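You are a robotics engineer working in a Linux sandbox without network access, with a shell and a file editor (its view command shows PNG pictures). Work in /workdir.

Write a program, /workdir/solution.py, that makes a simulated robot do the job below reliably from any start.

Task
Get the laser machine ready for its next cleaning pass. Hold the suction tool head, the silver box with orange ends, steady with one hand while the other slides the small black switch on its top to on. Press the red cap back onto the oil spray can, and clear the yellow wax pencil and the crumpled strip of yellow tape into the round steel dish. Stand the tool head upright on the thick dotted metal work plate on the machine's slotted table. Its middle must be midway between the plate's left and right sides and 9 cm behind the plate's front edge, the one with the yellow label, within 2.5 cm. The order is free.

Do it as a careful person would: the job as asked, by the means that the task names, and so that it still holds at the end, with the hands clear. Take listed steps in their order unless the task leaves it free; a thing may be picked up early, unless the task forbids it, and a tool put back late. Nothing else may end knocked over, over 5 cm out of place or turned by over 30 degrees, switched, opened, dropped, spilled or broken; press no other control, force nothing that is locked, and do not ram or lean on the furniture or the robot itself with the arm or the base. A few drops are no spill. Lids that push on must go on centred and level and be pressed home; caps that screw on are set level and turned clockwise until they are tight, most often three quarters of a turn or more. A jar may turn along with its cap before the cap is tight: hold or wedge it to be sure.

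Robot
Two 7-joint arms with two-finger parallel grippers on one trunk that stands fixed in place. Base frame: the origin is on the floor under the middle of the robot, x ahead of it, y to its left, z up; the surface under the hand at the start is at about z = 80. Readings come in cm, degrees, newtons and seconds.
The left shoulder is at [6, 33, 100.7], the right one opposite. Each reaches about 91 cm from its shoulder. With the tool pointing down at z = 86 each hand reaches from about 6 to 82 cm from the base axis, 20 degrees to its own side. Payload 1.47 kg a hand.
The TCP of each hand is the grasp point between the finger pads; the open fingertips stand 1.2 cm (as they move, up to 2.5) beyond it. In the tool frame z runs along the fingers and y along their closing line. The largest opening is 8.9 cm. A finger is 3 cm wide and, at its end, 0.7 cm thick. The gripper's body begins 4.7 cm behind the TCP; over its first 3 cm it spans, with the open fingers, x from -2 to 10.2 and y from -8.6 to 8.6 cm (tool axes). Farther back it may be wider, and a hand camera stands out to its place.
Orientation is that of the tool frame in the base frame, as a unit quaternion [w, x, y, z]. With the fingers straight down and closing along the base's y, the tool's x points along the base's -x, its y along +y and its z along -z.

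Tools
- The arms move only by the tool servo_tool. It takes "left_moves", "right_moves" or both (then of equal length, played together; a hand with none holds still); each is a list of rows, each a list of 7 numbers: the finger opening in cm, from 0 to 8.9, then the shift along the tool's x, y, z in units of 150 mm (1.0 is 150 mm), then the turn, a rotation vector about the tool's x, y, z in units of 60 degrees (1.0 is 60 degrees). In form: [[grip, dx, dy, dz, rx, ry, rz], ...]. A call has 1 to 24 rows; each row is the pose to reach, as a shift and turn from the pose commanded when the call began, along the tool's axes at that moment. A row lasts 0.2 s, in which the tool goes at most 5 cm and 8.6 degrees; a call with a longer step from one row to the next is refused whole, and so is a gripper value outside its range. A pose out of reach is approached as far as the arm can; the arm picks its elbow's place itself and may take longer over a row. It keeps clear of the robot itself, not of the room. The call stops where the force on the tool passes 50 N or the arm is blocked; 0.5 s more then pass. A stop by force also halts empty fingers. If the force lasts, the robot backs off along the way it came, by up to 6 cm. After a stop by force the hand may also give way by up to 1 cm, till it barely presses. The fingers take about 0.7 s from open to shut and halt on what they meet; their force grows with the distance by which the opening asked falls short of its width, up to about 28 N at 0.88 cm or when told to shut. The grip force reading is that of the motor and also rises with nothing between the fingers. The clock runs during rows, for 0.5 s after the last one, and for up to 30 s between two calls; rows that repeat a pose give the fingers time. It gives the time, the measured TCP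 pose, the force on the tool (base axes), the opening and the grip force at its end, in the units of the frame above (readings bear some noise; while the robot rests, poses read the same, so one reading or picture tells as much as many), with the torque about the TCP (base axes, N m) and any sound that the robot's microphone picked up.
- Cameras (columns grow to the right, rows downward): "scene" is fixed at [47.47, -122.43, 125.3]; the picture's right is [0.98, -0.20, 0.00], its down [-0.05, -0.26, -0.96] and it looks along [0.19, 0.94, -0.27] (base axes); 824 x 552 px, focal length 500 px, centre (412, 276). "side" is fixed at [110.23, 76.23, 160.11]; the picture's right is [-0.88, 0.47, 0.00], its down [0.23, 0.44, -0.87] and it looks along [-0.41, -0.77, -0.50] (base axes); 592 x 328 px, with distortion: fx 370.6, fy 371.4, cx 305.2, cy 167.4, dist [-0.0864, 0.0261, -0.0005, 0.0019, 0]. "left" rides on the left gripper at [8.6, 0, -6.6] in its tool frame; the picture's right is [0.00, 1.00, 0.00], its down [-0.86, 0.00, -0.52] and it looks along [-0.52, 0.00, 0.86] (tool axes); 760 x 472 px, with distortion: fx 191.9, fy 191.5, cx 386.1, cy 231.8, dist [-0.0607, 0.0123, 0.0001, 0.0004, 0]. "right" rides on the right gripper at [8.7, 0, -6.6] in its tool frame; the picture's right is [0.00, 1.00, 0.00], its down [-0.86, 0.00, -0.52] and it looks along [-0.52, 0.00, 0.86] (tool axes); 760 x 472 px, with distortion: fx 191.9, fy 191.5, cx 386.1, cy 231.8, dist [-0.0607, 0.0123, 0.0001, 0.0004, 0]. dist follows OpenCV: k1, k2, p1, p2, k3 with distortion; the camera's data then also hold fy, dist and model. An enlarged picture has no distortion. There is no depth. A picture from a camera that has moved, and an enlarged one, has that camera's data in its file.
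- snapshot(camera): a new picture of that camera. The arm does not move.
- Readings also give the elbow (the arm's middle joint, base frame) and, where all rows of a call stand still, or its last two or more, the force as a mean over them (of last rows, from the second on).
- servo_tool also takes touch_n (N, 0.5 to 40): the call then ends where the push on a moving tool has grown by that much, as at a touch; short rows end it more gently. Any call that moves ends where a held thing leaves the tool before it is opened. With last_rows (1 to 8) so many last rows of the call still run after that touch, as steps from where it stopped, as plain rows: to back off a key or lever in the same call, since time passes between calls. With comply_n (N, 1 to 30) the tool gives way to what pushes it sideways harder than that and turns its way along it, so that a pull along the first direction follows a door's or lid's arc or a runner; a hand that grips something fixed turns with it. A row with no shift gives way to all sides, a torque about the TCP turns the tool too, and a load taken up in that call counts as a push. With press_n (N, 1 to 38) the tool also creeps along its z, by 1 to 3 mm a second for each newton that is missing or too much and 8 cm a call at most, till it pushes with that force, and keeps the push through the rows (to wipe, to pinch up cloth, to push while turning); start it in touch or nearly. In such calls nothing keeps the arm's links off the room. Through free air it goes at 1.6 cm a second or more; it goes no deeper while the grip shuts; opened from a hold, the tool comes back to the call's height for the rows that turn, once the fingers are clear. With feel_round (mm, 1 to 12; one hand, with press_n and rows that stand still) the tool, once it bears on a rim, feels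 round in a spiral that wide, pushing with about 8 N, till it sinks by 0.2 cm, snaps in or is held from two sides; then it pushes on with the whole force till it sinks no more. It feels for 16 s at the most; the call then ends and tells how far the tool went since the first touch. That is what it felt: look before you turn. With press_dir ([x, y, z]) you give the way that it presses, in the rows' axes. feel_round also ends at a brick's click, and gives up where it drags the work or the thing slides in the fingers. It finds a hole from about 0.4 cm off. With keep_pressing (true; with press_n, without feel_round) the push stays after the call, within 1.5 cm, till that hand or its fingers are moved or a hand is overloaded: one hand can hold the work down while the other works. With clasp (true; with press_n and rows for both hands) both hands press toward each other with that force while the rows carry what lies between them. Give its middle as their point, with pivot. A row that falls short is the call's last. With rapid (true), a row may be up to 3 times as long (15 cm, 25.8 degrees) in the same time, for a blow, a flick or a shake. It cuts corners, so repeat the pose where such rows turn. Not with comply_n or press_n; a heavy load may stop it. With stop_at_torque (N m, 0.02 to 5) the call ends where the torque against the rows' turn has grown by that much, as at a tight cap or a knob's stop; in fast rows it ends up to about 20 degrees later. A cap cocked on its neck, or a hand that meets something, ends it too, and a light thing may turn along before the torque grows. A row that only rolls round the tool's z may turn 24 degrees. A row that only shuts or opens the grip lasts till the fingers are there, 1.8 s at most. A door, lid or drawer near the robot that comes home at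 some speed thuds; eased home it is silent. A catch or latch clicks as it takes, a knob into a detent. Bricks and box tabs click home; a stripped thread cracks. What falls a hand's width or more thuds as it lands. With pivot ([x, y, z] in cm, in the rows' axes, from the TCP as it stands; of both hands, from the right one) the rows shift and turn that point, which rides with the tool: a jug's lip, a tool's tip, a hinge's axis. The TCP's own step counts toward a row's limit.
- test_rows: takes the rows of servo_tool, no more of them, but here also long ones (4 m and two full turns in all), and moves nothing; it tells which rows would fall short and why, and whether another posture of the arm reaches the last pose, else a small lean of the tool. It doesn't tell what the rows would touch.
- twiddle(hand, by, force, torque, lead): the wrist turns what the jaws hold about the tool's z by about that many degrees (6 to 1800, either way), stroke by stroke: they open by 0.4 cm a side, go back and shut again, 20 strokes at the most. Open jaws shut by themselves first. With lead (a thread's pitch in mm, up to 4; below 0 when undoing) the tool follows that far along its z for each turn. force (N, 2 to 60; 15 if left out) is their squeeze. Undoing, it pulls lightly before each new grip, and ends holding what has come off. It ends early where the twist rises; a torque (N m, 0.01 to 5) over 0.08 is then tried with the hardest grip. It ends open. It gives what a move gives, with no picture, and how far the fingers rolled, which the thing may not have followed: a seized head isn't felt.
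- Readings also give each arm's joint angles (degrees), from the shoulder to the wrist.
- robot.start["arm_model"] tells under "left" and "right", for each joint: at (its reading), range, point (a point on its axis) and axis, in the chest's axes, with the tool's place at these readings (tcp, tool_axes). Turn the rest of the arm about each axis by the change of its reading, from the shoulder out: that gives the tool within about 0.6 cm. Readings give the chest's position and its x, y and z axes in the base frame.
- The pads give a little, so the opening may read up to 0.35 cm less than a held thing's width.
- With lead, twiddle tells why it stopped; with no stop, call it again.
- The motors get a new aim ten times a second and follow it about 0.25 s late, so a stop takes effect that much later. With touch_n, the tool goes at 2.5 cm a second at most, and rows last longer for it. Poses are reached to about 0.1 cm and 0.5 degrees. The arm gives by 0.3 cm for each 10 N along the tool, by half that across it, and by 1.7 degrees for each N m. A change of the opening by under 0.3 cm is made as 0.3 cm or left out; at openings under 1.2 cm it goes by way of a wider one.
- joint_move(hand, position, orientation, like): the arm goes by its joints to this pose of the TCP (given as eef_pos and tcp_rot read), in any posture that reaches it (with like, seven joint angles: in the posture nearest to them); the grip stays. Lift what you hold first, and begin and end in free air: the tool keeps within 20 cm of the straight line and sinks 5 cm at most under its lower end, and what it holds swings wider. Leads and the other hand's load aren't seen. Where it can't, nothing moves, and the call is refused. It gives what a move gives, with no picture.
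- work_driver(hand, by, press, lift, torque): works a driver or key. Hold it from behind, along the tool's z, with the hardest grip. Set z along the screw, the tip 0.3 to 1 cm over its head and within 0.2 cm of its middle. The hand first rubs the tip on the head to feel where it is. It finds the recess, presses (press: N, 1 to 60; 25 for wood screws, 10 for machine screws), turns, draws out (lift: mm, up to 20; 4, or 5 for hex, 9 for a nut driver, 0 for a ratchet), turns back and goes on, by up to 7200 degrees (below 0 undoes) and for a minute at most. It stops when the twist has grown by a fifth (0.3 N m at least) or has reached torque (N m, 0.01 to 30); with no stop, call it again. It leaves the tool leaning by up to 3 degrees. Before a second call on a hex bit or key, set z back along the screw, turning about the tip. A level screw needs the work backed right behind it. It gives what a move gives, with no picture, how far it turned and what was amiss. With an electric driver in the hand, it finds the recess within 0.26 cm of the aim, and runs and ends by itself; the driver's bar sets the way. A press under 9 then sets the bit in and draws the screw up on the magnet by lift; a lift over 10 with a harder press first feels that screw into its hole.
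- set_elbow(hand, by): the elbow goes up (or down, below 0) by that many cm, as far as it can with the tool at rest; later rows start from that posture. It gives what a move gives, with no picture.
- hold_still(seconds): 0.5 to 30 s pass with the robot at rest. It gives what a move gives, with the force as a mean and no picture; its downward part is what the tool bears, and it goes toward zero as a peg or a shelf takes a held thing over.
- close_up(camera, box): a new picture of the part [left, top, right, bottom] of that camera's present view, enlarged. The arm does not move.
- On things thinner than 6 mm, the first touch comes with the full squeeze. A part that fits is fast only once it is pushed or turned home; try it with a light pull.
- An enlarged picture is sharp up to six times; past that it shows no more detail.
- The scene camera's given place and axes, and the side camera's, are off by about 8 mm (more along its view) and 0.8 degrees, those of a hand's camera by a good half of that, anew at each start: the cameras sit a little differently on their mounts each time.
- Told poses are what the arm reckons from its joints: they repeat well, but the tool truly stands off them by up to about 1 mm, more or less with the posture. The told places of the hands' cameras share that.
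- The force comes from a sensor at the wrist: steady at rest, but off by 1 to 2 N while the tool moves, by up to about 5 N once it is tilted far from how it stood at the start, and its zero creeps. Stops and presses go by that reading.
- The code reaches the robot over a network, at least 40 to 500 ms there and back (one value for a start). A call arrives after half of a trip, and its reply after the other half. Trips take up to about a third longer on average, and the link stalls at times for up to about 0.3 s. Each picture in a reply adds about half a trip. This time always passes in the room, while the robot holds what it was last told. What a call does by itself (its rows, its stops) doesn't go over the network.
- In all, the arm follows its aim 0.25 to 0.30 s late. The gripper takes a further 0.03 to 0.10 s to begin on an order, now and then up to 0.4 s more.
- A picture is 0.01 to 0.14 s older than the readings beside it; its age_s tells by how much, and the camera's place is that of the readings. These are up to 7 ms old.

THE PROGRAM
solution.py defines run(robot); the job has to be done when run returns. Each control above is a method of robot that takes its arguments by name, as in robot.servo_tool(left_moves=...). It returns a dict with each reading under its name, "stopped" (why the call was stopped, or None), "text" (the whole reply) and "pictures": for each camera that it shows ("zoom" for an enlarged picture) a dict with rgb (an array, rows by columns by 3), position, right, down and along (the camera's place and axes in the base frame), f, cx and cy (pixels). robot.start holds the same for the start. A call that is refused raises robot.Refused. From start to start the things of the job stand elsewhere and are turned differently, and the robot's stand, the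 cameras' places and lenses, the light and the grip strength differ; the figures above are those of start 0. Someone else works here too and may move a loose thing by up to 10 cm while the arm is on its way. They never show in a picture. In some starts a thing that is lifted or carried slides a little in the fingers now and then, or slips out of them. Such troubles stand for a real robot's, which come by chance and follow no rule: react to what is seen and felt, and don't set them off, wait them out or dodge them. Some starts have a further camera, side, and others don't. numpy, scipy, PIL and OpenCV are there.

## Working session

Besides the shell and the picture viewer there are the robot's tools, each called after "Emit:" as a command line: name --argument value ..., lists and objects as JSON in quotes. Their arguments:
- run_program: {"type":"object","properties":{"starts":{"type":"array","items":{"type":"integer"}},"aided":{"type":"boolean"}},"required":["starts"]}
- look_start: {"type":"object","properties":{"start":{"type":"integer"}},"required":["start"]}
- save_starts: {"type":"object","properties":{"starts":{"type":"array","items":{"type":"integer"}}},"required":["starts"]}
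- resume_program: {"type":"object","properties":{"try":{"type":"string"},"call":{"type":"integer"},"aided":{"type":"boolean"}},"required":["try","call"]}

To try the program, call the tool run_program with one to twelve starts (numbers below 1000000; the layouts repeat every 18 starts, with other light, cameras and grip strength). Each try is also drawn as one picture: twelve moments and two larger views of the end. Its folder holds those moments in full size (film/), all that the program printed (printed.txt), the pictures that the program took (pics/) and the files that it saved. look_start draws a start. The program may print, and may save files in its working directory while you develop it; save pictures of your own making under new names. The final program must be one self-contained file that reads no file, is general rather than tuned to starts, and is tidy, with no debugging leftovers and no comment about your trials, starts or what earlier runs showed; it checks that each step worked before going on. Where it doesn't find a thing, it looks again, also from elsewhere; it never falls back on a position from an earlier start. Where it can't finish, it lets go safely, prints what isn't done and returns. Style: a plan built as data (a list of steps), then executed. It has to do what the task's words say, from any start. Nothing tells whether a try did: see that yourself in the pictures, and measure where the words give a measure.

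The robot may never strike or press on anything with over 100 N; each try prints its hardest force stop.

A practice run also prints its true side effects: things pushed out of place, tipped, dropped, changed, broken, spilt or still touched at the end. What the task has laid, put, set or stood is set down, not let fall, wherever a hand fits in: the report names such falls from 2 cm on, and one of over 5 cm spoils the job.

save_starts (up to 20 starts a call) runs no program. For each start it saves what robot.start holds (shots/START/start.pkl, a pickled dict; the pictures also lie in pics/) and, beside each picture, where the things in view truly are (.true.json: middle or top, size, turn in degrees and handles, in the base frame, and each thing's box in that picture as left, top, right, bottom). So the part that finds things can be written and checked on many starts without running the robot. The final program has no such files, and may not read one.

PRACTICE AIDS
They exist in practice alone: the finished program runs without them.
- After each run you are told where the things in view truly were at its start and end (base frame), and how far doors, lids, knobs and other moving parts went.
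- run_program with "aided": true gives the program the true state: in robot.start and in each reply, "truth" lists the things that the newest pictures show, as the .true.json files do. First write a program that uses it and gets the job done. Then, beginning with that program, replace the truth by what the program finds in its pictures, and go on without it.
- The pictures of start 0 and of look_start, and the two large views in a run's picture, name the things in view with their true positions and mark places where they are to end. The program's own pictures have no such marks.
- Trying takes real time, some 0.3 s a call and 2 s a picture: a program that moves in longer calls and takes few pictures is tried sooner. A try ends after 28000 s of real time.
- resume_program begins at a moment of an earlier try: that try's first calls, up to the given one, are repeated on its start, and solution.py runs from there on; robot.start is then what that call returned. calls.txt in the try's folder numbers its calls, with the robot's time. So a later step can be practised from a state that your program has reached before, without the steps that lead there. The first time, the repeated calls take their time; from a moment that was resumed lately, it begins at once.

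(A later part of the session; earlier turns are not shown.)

```bash
cd /workdir; python3 -c "
import pickle,json,glob
for i in range(18):
    s=pickle.load(open(f'shots/{i}/start.pkl','rb'))
    T={}
    for f in glob.glob(f'shots/{i}/pics/*.true.json'):
        for t in json.load(open(f))['things']: T[t['name']]=t
    print('==',i,list(s['pictures']),s['left_eef_pos'],s['right_eef_pos'],s['chest position'],s['pictures']['scene']['position'], s['pictures']['left']['f'],s['pictures']['left']['rgb'].shape)
    for n in sorted(T):
        t=T[n]; print('   ',n,{k:v for k,v in t.items() if k not in('name','box','tilt','moves')})
"
```

```text
== 0 ['scene', 'right', 'left', 'side'] [39.11, 1.77, 127.69] [29.37, -25.89, 118.04] [0.0, -0.01, 100.71] [  47.47 -122.43  125.3 ] 191.9 (472, 760, 3)
    crumpled tape {'centre': [36.1, -50.3, 80.2], 'size': [12.5, 1.4, 0.4], 'yaw': 176.0, 'foot_top_z': [80.0, 80.4]}
    metal work plate {'centre': [103.6, -28.2, 92.0], 'size': [38.3, 46.3, 4.0], 'yaw': -90.0, 'foot_top_z': [90.0, 94.0], 'handles': [[105.2, -9.6, 90.9]]}
    penetrating oil can {'centre': [48.9, 21.1, 88.1], 'size': [6.6, 6.6, 16.2], 'yaw': 148.0, 'foot_top_z': [80.0, 96.1]}
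    steel parts dish {'centre': [28.0, -4.2, 82.1], 'size': [15.0, 14.6, 4.2], 'yaw': -8.0, 'foot_top_z': [80.0, 84.2]}
    suction tool head {'centre': [54.4, -26.8, 89.7], 'size': [22.5, 6.5, 19.4], 'yaw': -90.0, 'foot_top_z': [80.0, 99.4], 'handles': [[54.6, -21.2, 96.5]]}
    tool head switch {'centre': [54.2, -34.6, 92.8], 'handles': [[54.2, -34.6, 93.2]], 'axis': [0.0, -1.0, 0.0], 'now': 0.0, 'shut_open': [0.0, 0.9]}
    wax pencil {'centre': [29.7, -37.8, 80.4], 'size': [0.8, 11.8, 0.7], 'yaw': 118.0, 'foot_top_z': [80.0, 80.7]}
== 1 ['scene', 'right', 'left', 'side'] [31.9, 2.95, 114.63] [32.44, -22.01, 117.4] [-0.01, 0.0, 100.7] [  66.36 -121.05  148.3 ] 191.9 (472, 760, 3)
    crumpled tape {'centre': [42.8, -55.2, 80.2], 'size': [12.5, 1.4, 0.4], 'yaw': 62.0, 'foot_top_z': [80.0, 80.4]}
    lid {'centre': [32.0, 18.3, 82.3], 'size': [6.6, 6.6, 4.6], 'yaw': -90.0, 'foot_top_z': [80.0, 84.5]}
    metal work plate {'centre': [103.6, -23.2, 92.0], 'size': [38.3, 46.3, 4.0], 'yaw': -90.0, 'foot_top_z': [90.0, 94.0], 'handles': [[105.2, -4.6, 90.9]]}
    penetrating oil can {'centre': [36.2, 28.0, 88.1], 'size': [6.6, 6.6, 16.2], 'yaw': -139.0, 'foot_top_z': [80.0, 96.1]}
    sooty test piece {'centre': [56.5, 3.3, 80.4], 'size': [5.0, 5.0, 0.8], 'yaw': -102.0, 'foot_top_z': [80.0, 80.8]}
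    steel parts dish {'centre': [31.8, -7.9, 82.1], 'size': [15.0, 14.6, 4.2], 'yaw': 115.0, 'foot_top_z': [80.0, 84.2]}
    suction tool head {'centre': [49.4, -16.5, 89.7], 'size': [22.5, 6.5, 19.4], 'yaw': -90.0, 'foot_top_z': [80.0, 99.4], 'handles': [[49.6, -10.9, 96.5]]}
    tool head switch {'centre': [49.2, -24.3, 92.8], 'handles': [[49.2, -24.3, 93.2]], 'axis': [0.0, -1.0, 0.0], 'now': 0.0, 'shut_open': [0.0, 0.9]}
    wax pencil {'centre': [36.6, -29.4, 80.4], 'size': [0.8, 11.8, 0.7], 'yaw': -99.0, 'foot_top_z': [80.0, 80.7]}
== 2 ['scene', 'right', 'left', 'side'] [35.87, 15.75, 125.26] [36.19, -14.91, 122.28] [-0.01, 0.0, 100.7] [  59.04 -158.17  136.58] 191.9 (472, 760, 3)
    crumpled tape {'centre': [26.9, -39.1, 80.2], 'size': [12.5, 1.4, 0.4], 'yaw': 42.0, 'foot_top_z': [80.0, 80.4]}
    lid {'centre': [32.0, 27.5, 82.3], 'size': [6.6, 6.6, 4.6], 'yaw': -90.0, 'foot_top_z': [80.0, 84.5]}
    load key {'centre': [52.8, 32.0, 88.1], 'handles': [[52.8, 32.0, 88.5]], 'axis': [0.0, 0.0, -1.0], 'now': -0.0, 'shut_open': [0.0, 0.4]}
    metal work plate {'centre': [103.6, -28.2, 92.0], 'size': [38.3, 46.3, 4.0], 'yaw': -90.0, 'foot_top_z': [90.0, 94.0], 'handles': [[105.2, -9.6, 90.9]]}
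    penetrating oil can {'centre': [42.0, 22.4, 88.1], 'size': [6.6, 6.6, 16.2], 'yaw': -178.0, 'foot_top_z': [80.0, 96.1]}
    steel parts dish {'centre': [32.7, 7.7, 82.1], 'size': [15.0, 14.6, 4.2], 'yaw': 24.0, 'foot_top_z': [80.0, 84.2]}
    suction tool head {'centre': [55.0, -6.9, 89.7], 'size': [22.5, 6.5, 19.4], 'yaw': -90.0, 'foot_top_z': [80.0, 99.4], 'handles': [[55.1, -1.3, 96.5]]}
    tool head switch {'centre': [54.7, -14.7, 92.8], 'handles': [[54.7, -14.7, 93.2]], 'axis': [0.0, -1.0, 0.0], 'now': 0.0, 'shut_open': [0.0, 0.9]}
    wax pencil {'centre': [38.8, -7.9, 80.4], 'size': [0.8, 11.8, 0.7], 'yaw': 89.0, 'foot_top_z': [80.0, 80.7]}
== 3 ['scene', 'right', 'left', 'side'] [34.5, 18.5, 120.23] [29.36, -12.98, 126.93] [0.0, 0.01, 100.7] [ 20.18 105.99 135.5 ] 191.9 (472, 760, 3)
    chuck turn key {'centre': [52.4, 35.6, 88.1], 'handles': [[52.4, 35.6, 88.5]], 'axis': [0.0, 0.0, -1.0], 'now': -0.0, 'shut_open': [0.0, 0.4]}
    crumpled tape {'centre': [18.1, -20.6, 80.2], 'size': [12.5, 1.4, 0.4], 'yaw': -85.0, 'foot_top_z': [80.0, 80.4]}
    head down key {'centre': [52.4, 44.2, 88.1], 'handles': [[52.4, 44.2, 88.5]], 'axis': [0.0, 0.0, -1.0], 'now': -0.0, 'shut_open': [0.0, 0.4]}
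    head up key {'centre': [52.4, 39.9, 88.1], 'handles': [[52.4, 39.9, 88.5]], 'axis': [0.0, 0.0, -1.0], 'now': -0.0, 'shut_open': [0.0, 0.4]}
    lid {'centre': [27.0, 32.5, 82.3], 'size': [6.6, 6.6, 4.6], 'yaw': -90.0, 'foot_top_z': [80.0, 84.5]}
    load key {'centre': [47.8, 37.0, 88.1], 'handles': [[47.8, 37.0, 88.5]], 'axis': [0.0, 0.0, -1.0], 'now': -0.0, 'shut_open': [0.0, 0.4]}
    metal work plate {'centre': [98.6, -23.2, 92.0], 'size': [38.3, 46.3, 4.0], 'yaw': -90.0, 'foot_top_z': [90.0, 94.0], 'handles': [[100.2, -4.6, 90.9]]}
    park key {'centre': [47.8, 43.5, 88.1], 'handles': [[47.8, 43.5, 88.5]], 'axis': [0.0, 0.0, -1.0], 'now': -0.0, 'shut_open': [0.0, 0.4]}
    penetrating oil can {'centre': [37.6, 30.9, 88.1], 'size': [6.6, 6.6, 16.2], 'yaw': -113.0, 'foot_top_z': [80.0, 96.1]}
    power dial {'centre': [57.9, 37.5, 88.3], 'handles': [[57.8, 37.5, 89.0]], 'axis': [0.0, 0.0, -1.0], 'pivot': [57.8, 37.5, 87.2], 'now': 60.0, 'shut_open': [0.0, 120.0]}
    sooty test piece {'centre': [51.5, 17.5, 80.4], 'size': [5.0, 5.0, 0.8], 'yaw': -102.0, 'foot_top_z': [80.0, 80.8]}
    steel parts dish {'centre': [37.1, 6.0, 82.1], 'size': [15.0, 14.6, 4.2], 'yaw': -157.0, 'foot_top_z': [80.0, 84.2]}
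    suction tool head {'centre': [62.3, 2.6, 89.7], 'size': [22.5, 6.5, 19.4], 'yaw': -90.0, 'foot_top_z': [80.0, 99.4], 'handles': [[62.4, 8.2, 96.5]]}
    tool head switch {'centre': [62.0, -5.2, 92.8], 'handles': [[62.0, -5.2, 93.2]], 'axis': [0.0, -1.0, 0.0], 'now': 0.0, 'shut_open': [0.0, 0.9]}
    wax pencil {'centre': [40.8, -10.5, 80.4], 'size': [0.8, 11.8, 0.7], 'yaw': 160.0, 'foot_top_z': [80.0, 80.7]}
== 4 ['scene', 'right', 'left', 'side'] [38.26, 8.44, 122.57] [30.91, -23.97, 123.85] [-0.0, 0.0, 100.68] [  68.55 -119.76  142.56] 191.9 (472, 760, 3)
    crumpled tape {'centre': [34.4, -43.3, 80.2], 'size': [12.5, 1.4, 0.4], 'yaw': 70.0, 'foot_top_z': [80.0, 80.4]}
    lid {'centre': [32.0, 18.0, 82.3], 'size': [6.6, 6.6, 4.6], 'yaw': -90.0, 'foot_top_z': [80.0, 84.5]}
    metal work plate {'centre': [103.6, -23.2, 92.0], 'size': [38.3, 46.3, 4.0], 'yaw': -90.0, 'foot_top_z': [90.0, 94.0], 'handles': [[105.2, -4.6, 90.9]]}
    penetrating oil can {'centre': [47.4, 9.1, 88.1], 'size': [6.6, 6.6, 16.2], 'yaw': -165.0, 'foot_top_z': [80.0, 96.1]}
    steel parts dish {'centre': [29.7, 2.8, 82.1], 'size': [15.0, 14.6, 4.2], 'yaw': 109.0, 'foot_top_z': [80.0, 84.2]}
    suction tool head {'centre': [48.8, -22.1, 89.7], 'size': [22.5, 6.5, 19.4], 'yaw': -90.0, 'foot_top_z': [80.0, 99.4], 'handles': [[49.0, -16.5, 96.5]]}
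    tool head switch {'centre': [48.6, -29.9, 92.8], 'handles': [[48.6, -29.9, 93.2]], 'axis': [0.0, -1.0, 0.0], 'now': 0.0, 'shut_open': [0.0, 0.9]}
    wax pencil {'centre': [32.7, -17.0, 80.4], 'size': [0.8, 11.8, 0.7], 'yaw': 93.0, 'foot_top_z': [80.0, 80.7]}
== 5 ['scene', 'right', 'left', 'side'] [31.82, -3.11, 114.68] [40.83, -51.63, 117.24] [-0.01, 0.01, 100.7] [  89.05 -119.67  138.03] 191.9 (472, 760, 3)
    chuck key {'centre': [52.8, -67.5, 80.7], 'size': [11.0, 10.0, 1.4], 'yaw': -65.0, 'foot_top_z': [79.7, 81.7], 'handles': [[54.6, -71.4, 80.7]]}
    crumpled tape {'centre': [42.7, -40.0, 80.2], 'size': [12.5, 1.4, 0.4], 'yaw': 33.0, 'foot_top_z': [80.0, 80.4]}
    lid {'centre': [27.0, 17.2, 82.3], 'size': [6.6, 6.6, 4.6], 'yaw': -90.0, 'foot_top_z': [80.0, 84.5]}
    metal work plate {'centre': [98.6, -28.2, 92.0], 'size': [38.3, 46.3, 4.0], 'yaw': -90.0, 'foot_top_z': [90.0, 94.0], 'handles': [[100.2, -9.6, 90.9]]}
    penetrating oil can {'centre': [38.9, 18.1, 88.1], 'size': [6.6, 6.6, 16.2], 'yaw': 50.0, 'foot_top_z': [80.0, 96.1]}
    rusty test piece {'centre': [55.0, 10.2, 80.4], 'size': [5.0, 5.0, 0.8], 'yaw': -82.0, 'foot_top_z': [80.0, 80.8]}
    sooty test piece {'centre': [51.5, 2.2, 80.4], 'size': [5.0, 5.0, 0.8], 'yaw': -102.0, 'foot_top_z': [80.0, 80.8]}
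    steel parts dish {'centre': [33.3, -8.0, 82.1], 'size': [15.0, 14.6, 4.2], 'yaw': -97.0, 'foot_top_z': [80.0, 84.2]}
    suction tool head {'centre': [60.5, -41.4, 89.7], 'size': [22.5, 6.5, 19.4], 'yaw': -90.0, 'foot_top_z': [80.0, 99.4], 'handles': [[60.7, -35.8, 96.5]]}
    tool head switch {'centre': [60.3, -49.2, 92.8], 'handles': [[60.3, -49.2, 93.2]], 'axis': [0.0, -1.0, 0.0], 'now': 0.0, 'shut_open': [0.0, 0.9]}
    wax pencil {'centre': [17.6, -26.9, 80.4], 'size': [0.8, 11.8, 0.7], 'yaw': -179.0, 'foot_top_z': [80.0, 80.7]}
== 6 ['scene', 'right', 'left', 'side'] [35.96, 15.57, 117.91] [35.64, -16.34, 125.09] [-0.01, -0.03, 100.69] [  22.66 -149.24  126.4 ] 191.9 (472, 760, 3)
    chuck turn key {'centre': [52.4, 35.6, 88.1], 'handles': [[52.4, 35.6, 88.5]], 'axis': [0.0, 0.0, -1.0], 'now': -0.0, 'shut_open': [0.0, 0.4]}
    crumpled tape {'centre': [24.0, -22.5, 80.2], 'size': [12.5, 1.4, 0.4], 'yaw': -145.0, 'foot_top_z': [80.0, 80.4]}
    head down key {'centre': [52.4, 44.2, 88.1], 'handles': [[52.4, 44.2, 88.5]], 'axis': [0.0, 0.0, -1.0], 'now': -0.0, 'shut_open': [0.0, 0.4]}
    head up key {'centre': [52.4, 39.9, 88.1], 'handles': [[52.4, 39.9, 88.5]], 'axis': [0.0, 0.0, -1.0], 'now': -0.0, 'shut_open': [0.0, 0.4]}
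    lid {'centre': [27.0, 23.5, 82.3], 'size': [6.6, 6.6, 4.6], 'yaw': -90.0, 'foot_top_z': [80.0, 84.5]}
    load key {'centre': [47.8, 37.0, 88.1], 'handles': [[47.8, 37.0, 88.5]], 'axis': [0.0, 0.0, -1.0], 'now': -0.0, 'shut_open': [0.0, 0.4]}
    metal work plate {'centre': [98.6, -23.2, 92.0], 'size': [38.3, 46.3, 4.0], 'yaw': -90.0, 'foot_top_z': [90.0, 94.0], 'handles': [[100.2, -4.6, 90.9]]}
    park key {'centre': [47.8, 43.5, 88.1], 'handles': [[47.8, 43.5, 88.5]], 'axis': [0.0, 0.0, -1.0], 'now': -0.0, 'shut_open': [0.0, 0.4]}
    penetrating oil can {'centre': [39.7, 31.1, 88.1], 'size': [6.6, 6.6, 16.2], 'yaw': -126.0, 'foot_top_z': [80.0, 96.1]}
    power dial {'centre': [57.9, 37.5, 88.3], 'handles': [[57.8, 37.5, 89.0]], 'axis': [0.0, 0.0, -1.0], 'pivot': [57.8, 37.5, 87.2], 'now': 60.0, 'shut_open': [0.0, 120.0]}
    rusty test piece {'centre': [55.0, 16.5, 80.4], 'size': [5.0, 5.0, 0.8], 'yaw': -82.0, 'foot_top_z': [80.0, 80.8]}
    sooty test piece {'centre': [51.5, 8.5, 80.4], 'size': [5.0, 5.0, 0.8], 'yaw': -102.0, 'foot_top_z': [80.0, 80.8]}
    steel parts dish {'centre': [34.7, 0.1, 82.1], 'size': [15.0, 14.6, 4.2], 'yaw': 110.0, 'foot_top_z': [80.0, 84.2]}
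    suction tool head {'centre': [50.7, -10.9, 89.7], 'size': [22.5, 6.5, 19.4], 'yaw': -90.0, 'foot_top_z': [80.0, 99.4], 'handles': [[50.8, -5.3, 96.5]]}
    tool head switch {'centre': [50.4, -18.7, 92.8], 'handles': [[50.4, -18.7, 93.2]], 'axis': [0.0, -1.0, 0.0], 'now': 0.0, 'shut_open': [0.0, 0.9]}
    wax pencil {'centre': [42.5, -26.3, 80.4], 'size': [0.8, 11.8, 0.7], 'yaw': -13.0, 'foot_top_z': [80.0, 80.7]}
== 7 ['scene', 'right', 'left', 'side'] [38.28, 8.21, 122.34] [31.52, -23.22, 121.07] [0.0, 0.01, 100.69] [  11.62 -135.3   143.06] 191.9 (472, 760, 3)
    crumpled tape {'centre': [25.0, -32.7, 80.2], 'size': [12.5, 1.4, 0.4], 'yaw': -74.0, 'foot_top_z': [80.0, 80.4]}
    lid {'centre': [27.0, 22.3, 82.3], 'size': [6.6, 6.6, 4.6], 'yaw': -90.0, 'foot_top_z': [80.0, 84.5]}
    metal work plate {'centre': [98.6, -13.2, 92.0], 'size': [38.3, 46.3, 4.0], 'yaw': -90.0, 'foot_top_z': [90.0, 94.0], 'handles': [[100.2, 5.4, 90.9]]}
    penetrating oil can {'centre': [20.0, 31.6, 88.1], 'size': [6.6, 6.6, 16.2], 'yaw': -121.0, 'foot_top_z': [80.0, 96.1]}
    sooty test piece {'centre': [51.5, 7.3, 80.4], 'size': [5.0, 5.0, 0.8], 'yaw': -102.0, 'foot_top_z': [80.0, 80.8]}
    steel parts dish {'centre': [35.3, 4.0, 82.1], 'size': [15.0, 14.6, 4.2], 'yaw': 136.0, 'foot_top_z': [80.0, 84.2]}
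    suction tool head {'centre': [53.9, -21.0, 89.7], 'size': [22.5, 6.5, 19.4], 'yaw': -90.0, 'foot_top_z': [80.0, 99.4], 'handles': [[54.1, -15.4, 96.5]]}
    tool head switch {'centre': [53.7, -28.8, 92.8], 'handles': [[53.7, -28.8, 93.2]], 'axis': [0.0, -1.0, 0.0], 'now': 0.0, 'shut_open': [0.0, 0.9]}
    wax pencil {'centre': [18.3, -12.4, 80.4], 'size': [0.8, 11.8, 0.7], 'yaw': -178.0, 'foot_top_z': [80.0, 80.7]}
== 8 ['scene', 'right', 'left', 'side'] [34.18, 19.07, 125.0] [31.61, -5.08, 124.97] [0.0, 0.0, 100.72] [ 19.68 104.11 126.51] 191.9 (472, 760, 3)
    crumpled tape {'centre': [37.3, -40.5, 80.2], 'size': [12.5, 1.4, 0.4], 'yaw': -64.0, 'foot_top_z': [80.0, 80.4]}
    metal work plate {'centre': [98.7, -3.2, 92.0], 'size': [38.3, 46.3, 4.0], 'yaw': -90.0, 'foot_top_z': [90.0, 94.0], 'handles': [[100.2, 15.4, 90.9]]}
    penetrating oil can {'centre': [28.8, 47.7, 88.1], 'size': [6.6, 6.6, 16.2], 'yaw': -37.0, 'foot_top_z': [80.0, 96.1]}
    steel parts dish {'centre': [29.2, 18.6, 82.1], 'size': [15.0, 14.6, 4.2], 'yaw': 4.0, 'foot_top_z': [80.0, 84.2]}
    suction tool head {'centre': [55.3, -2.9, 89.7], 'size': [22.5, 6.5, 19.4], 'yaw': -90.0, 'foot_top_z': [80.0, 99.4], 'handles': [[55.4, 2.7, 96.5]]}
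    tool head switch {'centre': [55.0, -10.7, 92.8], 'handles': [[55.0, -10.7, 93.2]], 'axis': [0.0, -1.0, 0.0], 'now': 0.0, 'shut_open': [0.0, 0.9]}
    wax pencil {'centre': [24.2, -1.6, 80.4], 'size': [0.8, 11.8, 0.7], 'yaw': 179.0, 'foot_top_z': [80.0, 80.7]}
== 9 ['scene', 'right', 'left', 'side'] [34.45, 18.61, 124.75] [37.91, -9.79, 120.95] [0.01, -0.02, 100.69] [  1.84 133.82 125.83] 191.9 (472, 760, 3)
    crumpled tape {'centre': [33.4, -40.1, 80.2], 'size': [12.5, 1.4, 0.4], 'yaw': 123.0, 'foot_top_z': [80.0, 80.4]}
    metal work plate {'centre': [98.6, -3.2, 92.0], 'size': [38.3, 46.3, 4.0], 'yaw': -90.0, 'foot_top_z': [90.0, 94.0], 'handles': [[100.2, 15.4, 90.9]]}
    penetrating oil can {'centre': [32.0, 43.2, 88.1], 'size': [6.6, 6.6, 16.2], 'yaw': -134.0, 'foot_top_z': [80.0, 96.1]}
    steel parts dish {'centre': [25.9, 8.2, 82.1], 'size': [15.0, 14.6, 4.2], 'yaw': -129.0, 'foot_top_z': [80.0, 84.2]}
    suction tool head {'centre': [44.1, -0.3, 89.7], 'size': [22.5, 6.5, 19.4], 'yaw': -90.0, 'foot_top_z': [80.0, 99.4], 'handles': [[44.2, 5.3, 96.5]]}
    tool head switch {'centre': [43.8, -8.1, 92.8], 'handles': [[43.8, -8.1, 93.2]], 'axis': [0.0, -1.0, 0.0], 'now': 0.0, 'shut_open': [0.0, 0.9]}
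    wax pencil {'centre': [23.3, -15.6, 80.4], 'size': [0.8, 11.8, 0.7], 'yaw': -65.0, 'foot_top_z': [80.0, 80.7]}
== 10 ['scene', 'right', 'left', 'side'] [34.32, 18.83, 119.33] [35.25, -17.09, 122.87] [-0.0, -0.01, 100.68] [  24.45 -132.54  150.16] 191.9 (472, 760, 3)
    chuck turn key {'centre': [52.4, 45.6, 88.1], 'handles': [[52.4, 45.6, 88.5]], 'axis': [0.0, 0.0, -1.0], 'now': -0.0, 'shut_open': [0.0, 0.4]}
    crumpled tape {'centre': [27.7, -22.3, 80.2], 'size': [12.5, 1.4, 0.4], 'yaw': 51.0, 'foot_top_z': [80.0, 80.4]}
    lid {'centre': [27.0, 28.9, 82.3], 'size': [6.6, 6.6, 4.6], 'yaw': -90.0, 'foot_top_z': [80.0, 84.5]}
    load key {'centre': [47.8, 47.0, 88.1], 'handles': [[47.8, 47.0, 88.5]], 'axis': [0.0, 0.0, -1.0], 'now': -0.0, 'shut_open': [0.0, 0.4]}
    metal work plate {'centre': [98.7, -13.2, 92.0], 'size': [38.3, 46.3, 4.0], 'yaw': -90.0, 'foot_top_z': [90.0, 94.0], 'handles': [[100.2, 5.4, 90.9]]}
    penetrating oil can {'centre': [31.8, 40.9, 88.1], 'size': [6.6, 6.6, 16.2], 'yaw': 152.0, 'foot_top_z': [80.0, 96.1]}
    rusty test piece {'centre': [55.0, 21.9, 80.4], 'size': [5.0, 5.0, 0.8], 'yaw': -82.0, 'foot_top_z': [80.0, 80.8]}
    sooty test piece {'centre': [51.5, 13.9, 80.4], 'size': [5.0, 5.0, 0.8], 'yaw': -102.0, 'foot_top_z': [80.0, 80.8]}
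    steel parts dish {'centre': [29.4, 10.7, 82.1], 'size': [15.0, 14.6, 4.2], 'yaw': -77.0, 'foot_top_z': [80.0, 84.2]}
    suction tool head {'centre': [43.8, -15.1, 89.7], 'size': [22.5, 6.5, 19.4], 'yaw': -90.0, 'foot_top_z': [80.0, 99.4], 'handles': [[43.9, -9.5, 96.5]]}
    tool head switch {'centre': [43.5, -22.9, 92.8], 'handles': [[43.5, -22.9, 93.2]], 'axis': [0.0, -1.0, 0.0], 'now': 0.0, 'shut_open': [0.0, 0.9]}
    wax pencil {'centre': [32.8, -4.7, 80.4], 'size': [0.8, 11.8, 0.7], 'yaw': 87.0, 'foot_top_z': [80.0, 80.7]}
== 11 ['scene', 'right', 'left', 'side'] [31.91, 2.99, 114.68] [29.18, -26.15, 126.11] [0.01, 0.0, 100.7] [  28.65 -192.13  166.12] 191.9 (472, 760, 3)
    chuck turn key {'centre': [52.4, 25.6, 88.1], 'handles': [[52.4, 25.6, 88.5]], 'axis': [0.0, 0.0, -1.0], 'now': -0.0, 'shut_open': [0.0, 0.4]}
    crumpled tape {'centre': [22.7, -50.8, 80.2], 'size': [12.5, 1.4, 0.4], 'yaw': 14.0, 'foot_top_z': [80.0, 80.4]}
    head up key {'centre': [52.4, 29.9, 88.1], 'handles': [[52.4, 29.9, 88.5]], 'axis': [0.0, 0.0, -1.0], 'now': -0.0, 'shut_open': [0.0, 0.4]}
    lid {'centre': [22.8, 19.0, 82.3], 'size': [6.6, 6.6, 4.6], 'yaw': -90.0, 'foot_top_z': [80.0, 84.5]}
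    load key {'centre': [47.8, 27.0, 88.1], 'handles': [[47.8, 27.0, 88.5]], 'axis': [0.0, 0.0, -1.0], 'now': -0.0, 'shut_open': [0.0, 0.4]}
    metal work plate {'centre': [98.6, -33.2, 92.0], 'size': [38.3, 46.3, 4.0], 'yaw': -90.0, 'foot_top_z': [90.0, 94.0], 'handles': [[100.2, -14.6, 90.9]]}
    park key {'centre': [47.8, 33.5, 88.1], 'handles': [[47.8, 33.5, 88.5]], 'axis': [0.0, 0.0, -1.0], 'now': -0.0, 'shut_open': [0.0, 0.4]}
    penetrating oil can {'centre': [34.2, 10.6, 88.1], 'size': [6.6, 6.6, 16.2], 'yaw': 15.0, 'foot_top_z': [80.0, 96.1]}
    power dial {'centre': [57.9, 27.5, 88.3], 'handles': [[57.8, 27.5, 89.0]], 'axis': [0.0, 0.0, -1.0], 'pivot': [57.8, 27.5, 87.2], 'now': 60.0, 'shut_open': [0.0, 120.0]}
    rusty test piece {'centre': [50.8, 12.0, 80.4], 'size': [5.0, 5.0, 0.8], 'yaw': -82.0, 'foot_top_z': [80.0, 80.8]}
    sooty test piece {'centre': [47.3, 4.0, 80.4], 'size': [5.0, 5.0, 0.8], 'yaw': -102.0, 'foot_top_z': [80.0, 80.8]}
    steel parts dish {'centre': [28.5, -4.5, 82.1], 'size': [15.0, 14.6, 4.2], 'yaw': -67.0, 'foot_top_z': [80.0, 84.2]}
    suction tool head {'centre': [54.0, -15.2, 89.7], 'size': [22.5, 6.5, 19.4], 'yaw': -90.0, 'foot_top_z': [80.0, 99.4], 'handles': [[54.2, -9.6, 96.5]]}
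    tool head switch {'centre': [53.8, -23.0, 92.8], 'handles': [[53.8, -23.0, 93.2]], 'axis': [0.0, -1.0, 0.0], 'now': 0.0, 'shut_open': [0.0, 0.9]}
    wax pencil {'centre': [28.8, -41.2, 80.4], 'size': [0.8, 11.8, 0.7], 'yaw': -152.0, 'foot_top_z': [80.0, 80.7]}
== 12 ['scene', 'right', 'left', 'side'] [32.02, -0.96, 124.34] [32.39, -33.05, 119.01] [0.0, 0.02, 100.71] [112.4   94.68 145.07] 191.9 (472, 760, 3)
    crumpled tape {'centre': [31.1, -42.0, 80.2], 'size': [12.5, 1.4, 0.4], 'yaw': -30.0, 'foot_top_z': [80.0, 80.4]}
    metal work plate {'centre': [108.6, -33.2, 92.0], 'size': [38.3, 46.3, 4.0], 'yaw': -90.0, 'foot_top_z': [90.0, 94.0], 'handles': [[110.2, -14.6, 90.9]]}
    penetrating oil can {'centre': [44.2, 14.5, 88.1], 'size': [6.6, 6.6, 16.2], 'yaw': -13.0, 'foot_top_z': [80.0, 96.1]}
    steel parts dish {'centre': [47.1, 0.2, 82.1], 'size': [15.0, 14.6, 4.2], 'yaw': 81.0, 'foot_top_z': [80.0, 84.2]}
    suction tool head {'centre': [44.0, -34.9, 89.7], 'size': [22.5, 6.5, 19.4], 'yaw': -90.0, 'foot_top_z': [80.0, 99.4], 'handles': [[44.2, -29.3, 96.5]]}
    tool head switch {'centre': [43.8, -42.7, 92.8], 'handles': [[43.8, -42.7, 93.2]], 'axis': [0.0, -1.0, 0.0], 'now': 0.0, 'shut_open': [0.0, 0.9]}
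    wax pencil {'centre': [42.2, -14.5, 80.4], 'size': [0.8, 11.8, 0.7], 'yaw': 54.0, 'foot_top_z': [80.0, 80.7]}
== 13 ['scene', 'right', 'left', 'side'] [37.73, 10.45, 120.31] [35.3, -17.02, 122.38] [-0.01, 0.01, 100.69] [ 84.29  99.53 151.53] 191.9 (472, 760, 3)
    chuck turn key {'centre': [57.4, 30.6, 88.1], 'handles': [[57.4, 30.6, 88.5]], 'axis': [0.0, 0.0, -1.0], 'now': -0.0, 'shut_open': [0.0, 0.4]}
    crumpled tape {'centre': [42.5, -27.7, 80.2], 'size': [12.5, 1.4, 0.4], 'yaw': -43.0, 'foot_top_z': [80.0, 80.4]}
    head up key {'centre': [57.4, 34.9, 88.1], 'handles': [[57.4, 34.9, 88.5]], 'axis': [0.0, 0.0, -1.0], 'now': -0.0, 'shut_open': [0.0, 0.4]}
    lid {'centre': [32.0, 30.0, 82.3], 'size': [6.6, 6.6, 4.6], 'yaw': -90.0, 'foot_top_z': [80.0, 84.5]}
    load key {'centre': [52.8, 32.0, 88.1], 'handles': [[52.8, 32.0, 88.5]], 'axis': [0.0, 0.0, -1.0], 'now': -0.0, 'shut_open': [0.0, 0.4]}
    metal work plate {'centre': [103.7, -28.2, 92.0], 'size': [38.3, 46.3, 4.0], 'yaw': -90.0, 'foot_top_z': [90.0, 94.0], 'handles': [[105.2, -9.6, 90.9]]}
    penetrating oil can {'centre': [47.6, 16.0, 88.1], 'size': [6.6, 6.6, 16.2], 'yaw': 93.0, 'foot_top_z': [80.0, 96.1]}
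    sooty test piece {'centre': [56.5, 15.0, 80.4], 'size': [5.0, 5.0, 0.8], 'yaw': -102.0, 'foot_top_z': [80.0, 80.8]}
    steel parts dish {'centre': [30.8, 4.5, 82.1], 'size': [15.0, 14.6, 4.2], 'yaw': 176.0, 'foot_top_z': [80.0, 84.2]}
    suction tool head {'centre': [53.6, -15.4, 89.7], 'size': [22.5, 6.5, 19.4], 'yaw': -90.0, 'foot_top_z': [80.0, 99.4], 'handles': [[53.7, -9.8, 96.5]]}
    tool head switch {'centre': [53.3, -23.2, 92.8], 'handles': [[53.3, -23.2, 93.2]], 'axis': [0.0, -1.0, 0.0], 'now': 0.0, 'shut_open': [0.0, 0.9]}
    wax pencil {'centre': [28.0, -18.7, 80.4], 'size': [0.8, 11.8, 0.7], 'yaw': 42.0, 'foot_top_z': [80.0, 80.7]}
== 14 ['scene', 'right', 'left', 'side'] [36.1, 15.14, 125.35] [37.17, -12.33, 118.66] [0.01, -0.01, 100.7] [ 50.91 -98.8  133.57] 191.9 (472, 760, 3)
    crumpled tape {'centre': [30.3, -16.1, 80.2], 'size': [12.5, 1.4, 0.4], 'yaw': 17.0, 'foot_top_z': [80.0, 80.4]}
    metal work plate {'centre': [98.6, -3.2, 92.0], 'size': [38.3, 46.3, 4.0], 'yaw': -90.0, 'foot_top_z': [90.0, 94.0], 'handles': [[100.2, 15.4, 90.9]]}
    penetrating oil can {'centre': [27.3, 45.0, 88.1], 'size': [6.6, 6.6, 16.2], 'yaw': -61.0, 'foot_top_z': [80.0, 96.1]}
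    steel parts dish {'centre': [38.1, 17.5, 82.1], 'size': [15.0, 14.6, 4.2], 'yaw': 75.0, 'foot_top_z': [80.0, 84.2]}
    suction tool head {'centre': [52.1, -19.7, 89.7], 'size': [22.5, 6.5, 19.4], 'yaw': -90.0, 'foot_top_z': [80.0, 99.4], 'handles': [[52.3, -14.1, 96.5]]}
    tool head switch {'centre': [51.9, -27.5, 92.8], 'handles': [[51.9, -27.5, 93.2]], 'axis': [0.0, -1.0, 0.0], 'now': 0.0, 'shut_open': [0.0, 0.9]}
    wax pencil {'centre': [20.8, -4.0, 80.4], 'size': [0.8, 11.8, 0.7], 'yaw': 5.0, 'foot_top_z': [80.0, 80.7]}
== 15 ['scene', 'right', 'left', 'side'] [31.81, 4.03, 114.74] [29.44, -25.82, 121.7] [0.01, -0.0, 100.71] [ 13.97  92.36 137.97] 191.9 (472, 760, 3)
    chuck turn key {'centre': [52.4, 30.6, 88.1], 'handles': [[52.4, 30.6, 88.5]], 'axis': [0.0, 0.0, -1.0], 'now': -0.0, 'shut_open': [0.0, 0.4]}
    crumpled tape {'centre': [36.2, -50.9, 80.2], 'size': [12.5, 1.4, 0.4], 'yaw': -74.0, 'foot_top_z': [80.0, 80.4]}
    lid {'centre': [23.0, 24.0, 82.3], 'size': [6.6, 6.6, 4.6], 'yaw': -90.0, 'foot_top_z': [80.0, 84.5]}
    load key {'centre': [47.8, 32.0, 88.1], 'handles': [[47.8, 32.0, 88.5]], 'axis': [0.0, 0.0, -1.0], 'now': -0.0, 'shut_open': [0.0, 0.4]}
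    metal work plate {'centre': [98.6, -28.2, 92.0], 'size': [38.3, 46.3, 4.0], 'yaw': -90.0, 'foot_top_z': [90.0, 94.0], 'handles': [[100.2, -9.6, 90.9]]}
    penetrating oil can {'centre': [30.2, 14.3, 88.1], 'size': [6.6, 6.6, 16.2], 'yaw': 94.0, 'foot_top_z': [80.0, 96.1]}
    rusty test piece {'centre': [51.0, 17.0, 80.4], 'size': [5.0, 5.0, 0.8], 'yaw': -82.0, 'foot_top_z': [80.0, 80.8]}
    sooty test piece {'centre': [47.5, 9.0, 80.4], 'size': [5.0, 5.0, 0.8], 'yaw': -102.0, 'foot_top_z': [80.0, 80.8]}
    steel parts dish {'centre': [27.0, 2.0, 82.1], 'size': [15.0, 14.6, 4.2], 'yaw': -90.0, 'foot_top_z': [80.0, 84.2]}
    suction tool head {'centre': [41.4, -9.8, 89.7], 'size': [22.5, 6.5, 19.4], 'yaw': -90.0, 'foot_top_z': [80.0, 99.4], 'handles': [[41.5, -4.2, 96.5]]}
    tool head switch {'centre': [41.1, -17.6, 92.8], 'handles': [[41.1, -17.6, 93.2]], 'axis': [0.0, -1.0, 0.0], 'now': 0.0, 'shut_open': [0.0, 0.9]}
    wax pencil {'centre': [23.0, -32.6, 80.4], 'size': [0.8, 11.8, 0.7], 'yaw': 110.0, 'foot_top_z': [80.0, 80.7]}
== 16 ['scene', 'right', 'left', 'side'] [39.15, 0.56, 127.68] [28.99, -26.34, 120.89] [-0.02, -0.0, 100.69] [  73.24 -119.38  147.57] 191.9 (472, 760, 3)
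    crumpled tape {'centre': [36.5, -46.8, 80.2], 'size': [12.5, 1.4, 0.4], 'yaw': -83.0, 'foot_top_z': [80.0, 80.4]}
    metal work plate {'centre': [103.6, -28.2, 92.0], 'size': [38.3, 46.3, 4.0], 'yaw': -90.0, 'foot_top_z': [90.0, 94.0], 'handles': [[105.2, -9.6, 90.9]]}
    penetrating oil can {'centre': [43.2, 13.8, 88.1], 'size': [6.6, 6.6, 16.2], 'yaw': -112.0, 'foot_top_z': [80.0, 96.1]}
    steel parts dish {'centre': [31.3, -5.0, 82.1], 'size': [15.0, 14.6, 4.2], 'yaw': 48.0, 'foot_top_z': [80.0, 84.2]}
    suction tool head {'centre': [47.9, -26.6, 89.7], 'size': [22.5, 6.5, 19.4], 'yaw': -90.0, 'foot_top_z': [80.0, 99.4], 'handles': [[48.1, -21.0, 96.5]]}
    tool head switch {'centre': [47.7, -34.4, 92.8], 'handles': [[47.7, -34.4, 93.2]], 'axis': [0.0, -1.0, 0.0], 'now': 0.0, 'shut_open': [0.0, 0.9]}
    wax pencil {'centre': [28.5, -39.5, 80.4], 'size': [0.8, 11.8, 0.7], 'yaw': -108.0, 'foot_top_z': [80.0, 80.7]}
== 17 ['scene', 'right', 'left', 'side'] [39.12, 1.83, 118.35] [32.45, -33.0, 122.14] [0.0, 0.01, 100.7] [  91.27 -115.31  129.83] 191.9 (472, 760, 3)
    crumpled tape {'centre': [37.8, -39.1, 80.2], 'size': [12.5, 1.4, 0.4], 'yaw': 70.0, 'foot_top_z': [80.0, 80.4]}
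    lid {'centre': [27.0, 21.4, 82.3], 'size': [6.6, 6.6, 4.6], 'yaw': -90.0, 'foot_top_z': [80.0, 84.5]}
    metal work plate {'centre': [98.6, -23.2, 92.0], 'size': [38.3, 46.3, 4.0], 'yaw': -90.0, 'foot_top_z': [90.0, 94.0], 'handles': [[100.2, -4.6, 90.9]]}
    penetrating oil can {'centre': [39.0, 24.5, 88.1], 'size': [6.6, 6.6, 16.2], 'yaw': -116.0, 'foot_top_z': [80.0, 96.1]}
    rusty test piece {'centre': [55.0, 14.4, 80.4], 'size': [5.0, 5.0, 0.8], 'yaw': -82.0, 'foot_top_z': [80.0, 80.8]}
    sooty test piece {'centre': [51.5, 6.4, 80.4], 'size': [5.0, 5.0, 0.8], 'yaw': -102.0, 'foot_top_z': [80.0, 80.8]}
    steel parts dish {'centre': [33.2, -2.4, 82.1], 'size': [15.0, 14.6, 4.2], 'yaw': 93.0, 'foot_top_z': [80.0, 84.2]}
    suction tool head {'centre': [46.6, -29.6, 89.7], 'size': [22.5, 6.5, 19.4], 'yaw': -90.0, 'foot_top_z': [80.0, 99.4], 'handles': [[46.8, -24.0, 96.5]]}
    tool head switch {'centre': [46.4, -37.4, 92.8], 'handles': [[46.4, -37.4, 93.2]], 'axis': [0.0, -1.0, 0.0], 'now': 0.0, 'shut_open': [0.0, 0.9]}
    wax pencil {'centre': [26.4, -27.5, 80.4], 'size': [0.8, 11.8, 0.7], 'yaw': -131.0, 'foot_top_z': [80.0, 80.7]}
```

View /workdir/shots/1/pics/000_scene.png

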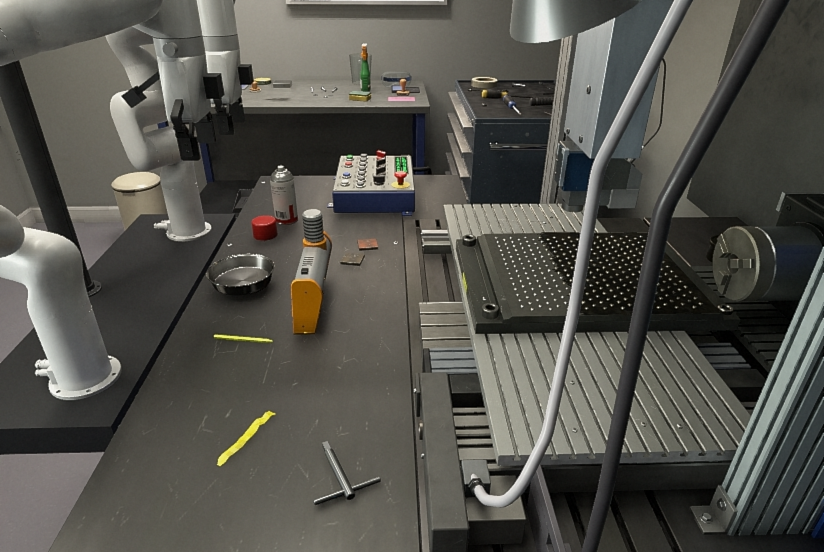

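```bash
cd /workdir; mkdir -p tmp; python3 -c "
from PIL import Image
for cam,(w,h) in (('scene',(618,414)),):
  for k,ids in enumerate([range(0,9),range(9,18)]):
    M=Image.new('RGB',(w*3,h*3))
    for j,i in enumerate(ids):
        M.paste(Image.open(f'shots/{i}/pics/000_{cam}.png').resize((w,h)),((j%3)*w,(j//3)*h))
    M.save(f'tmp/m_{cam}{k}.png')
"
```

```text
(no output)
```

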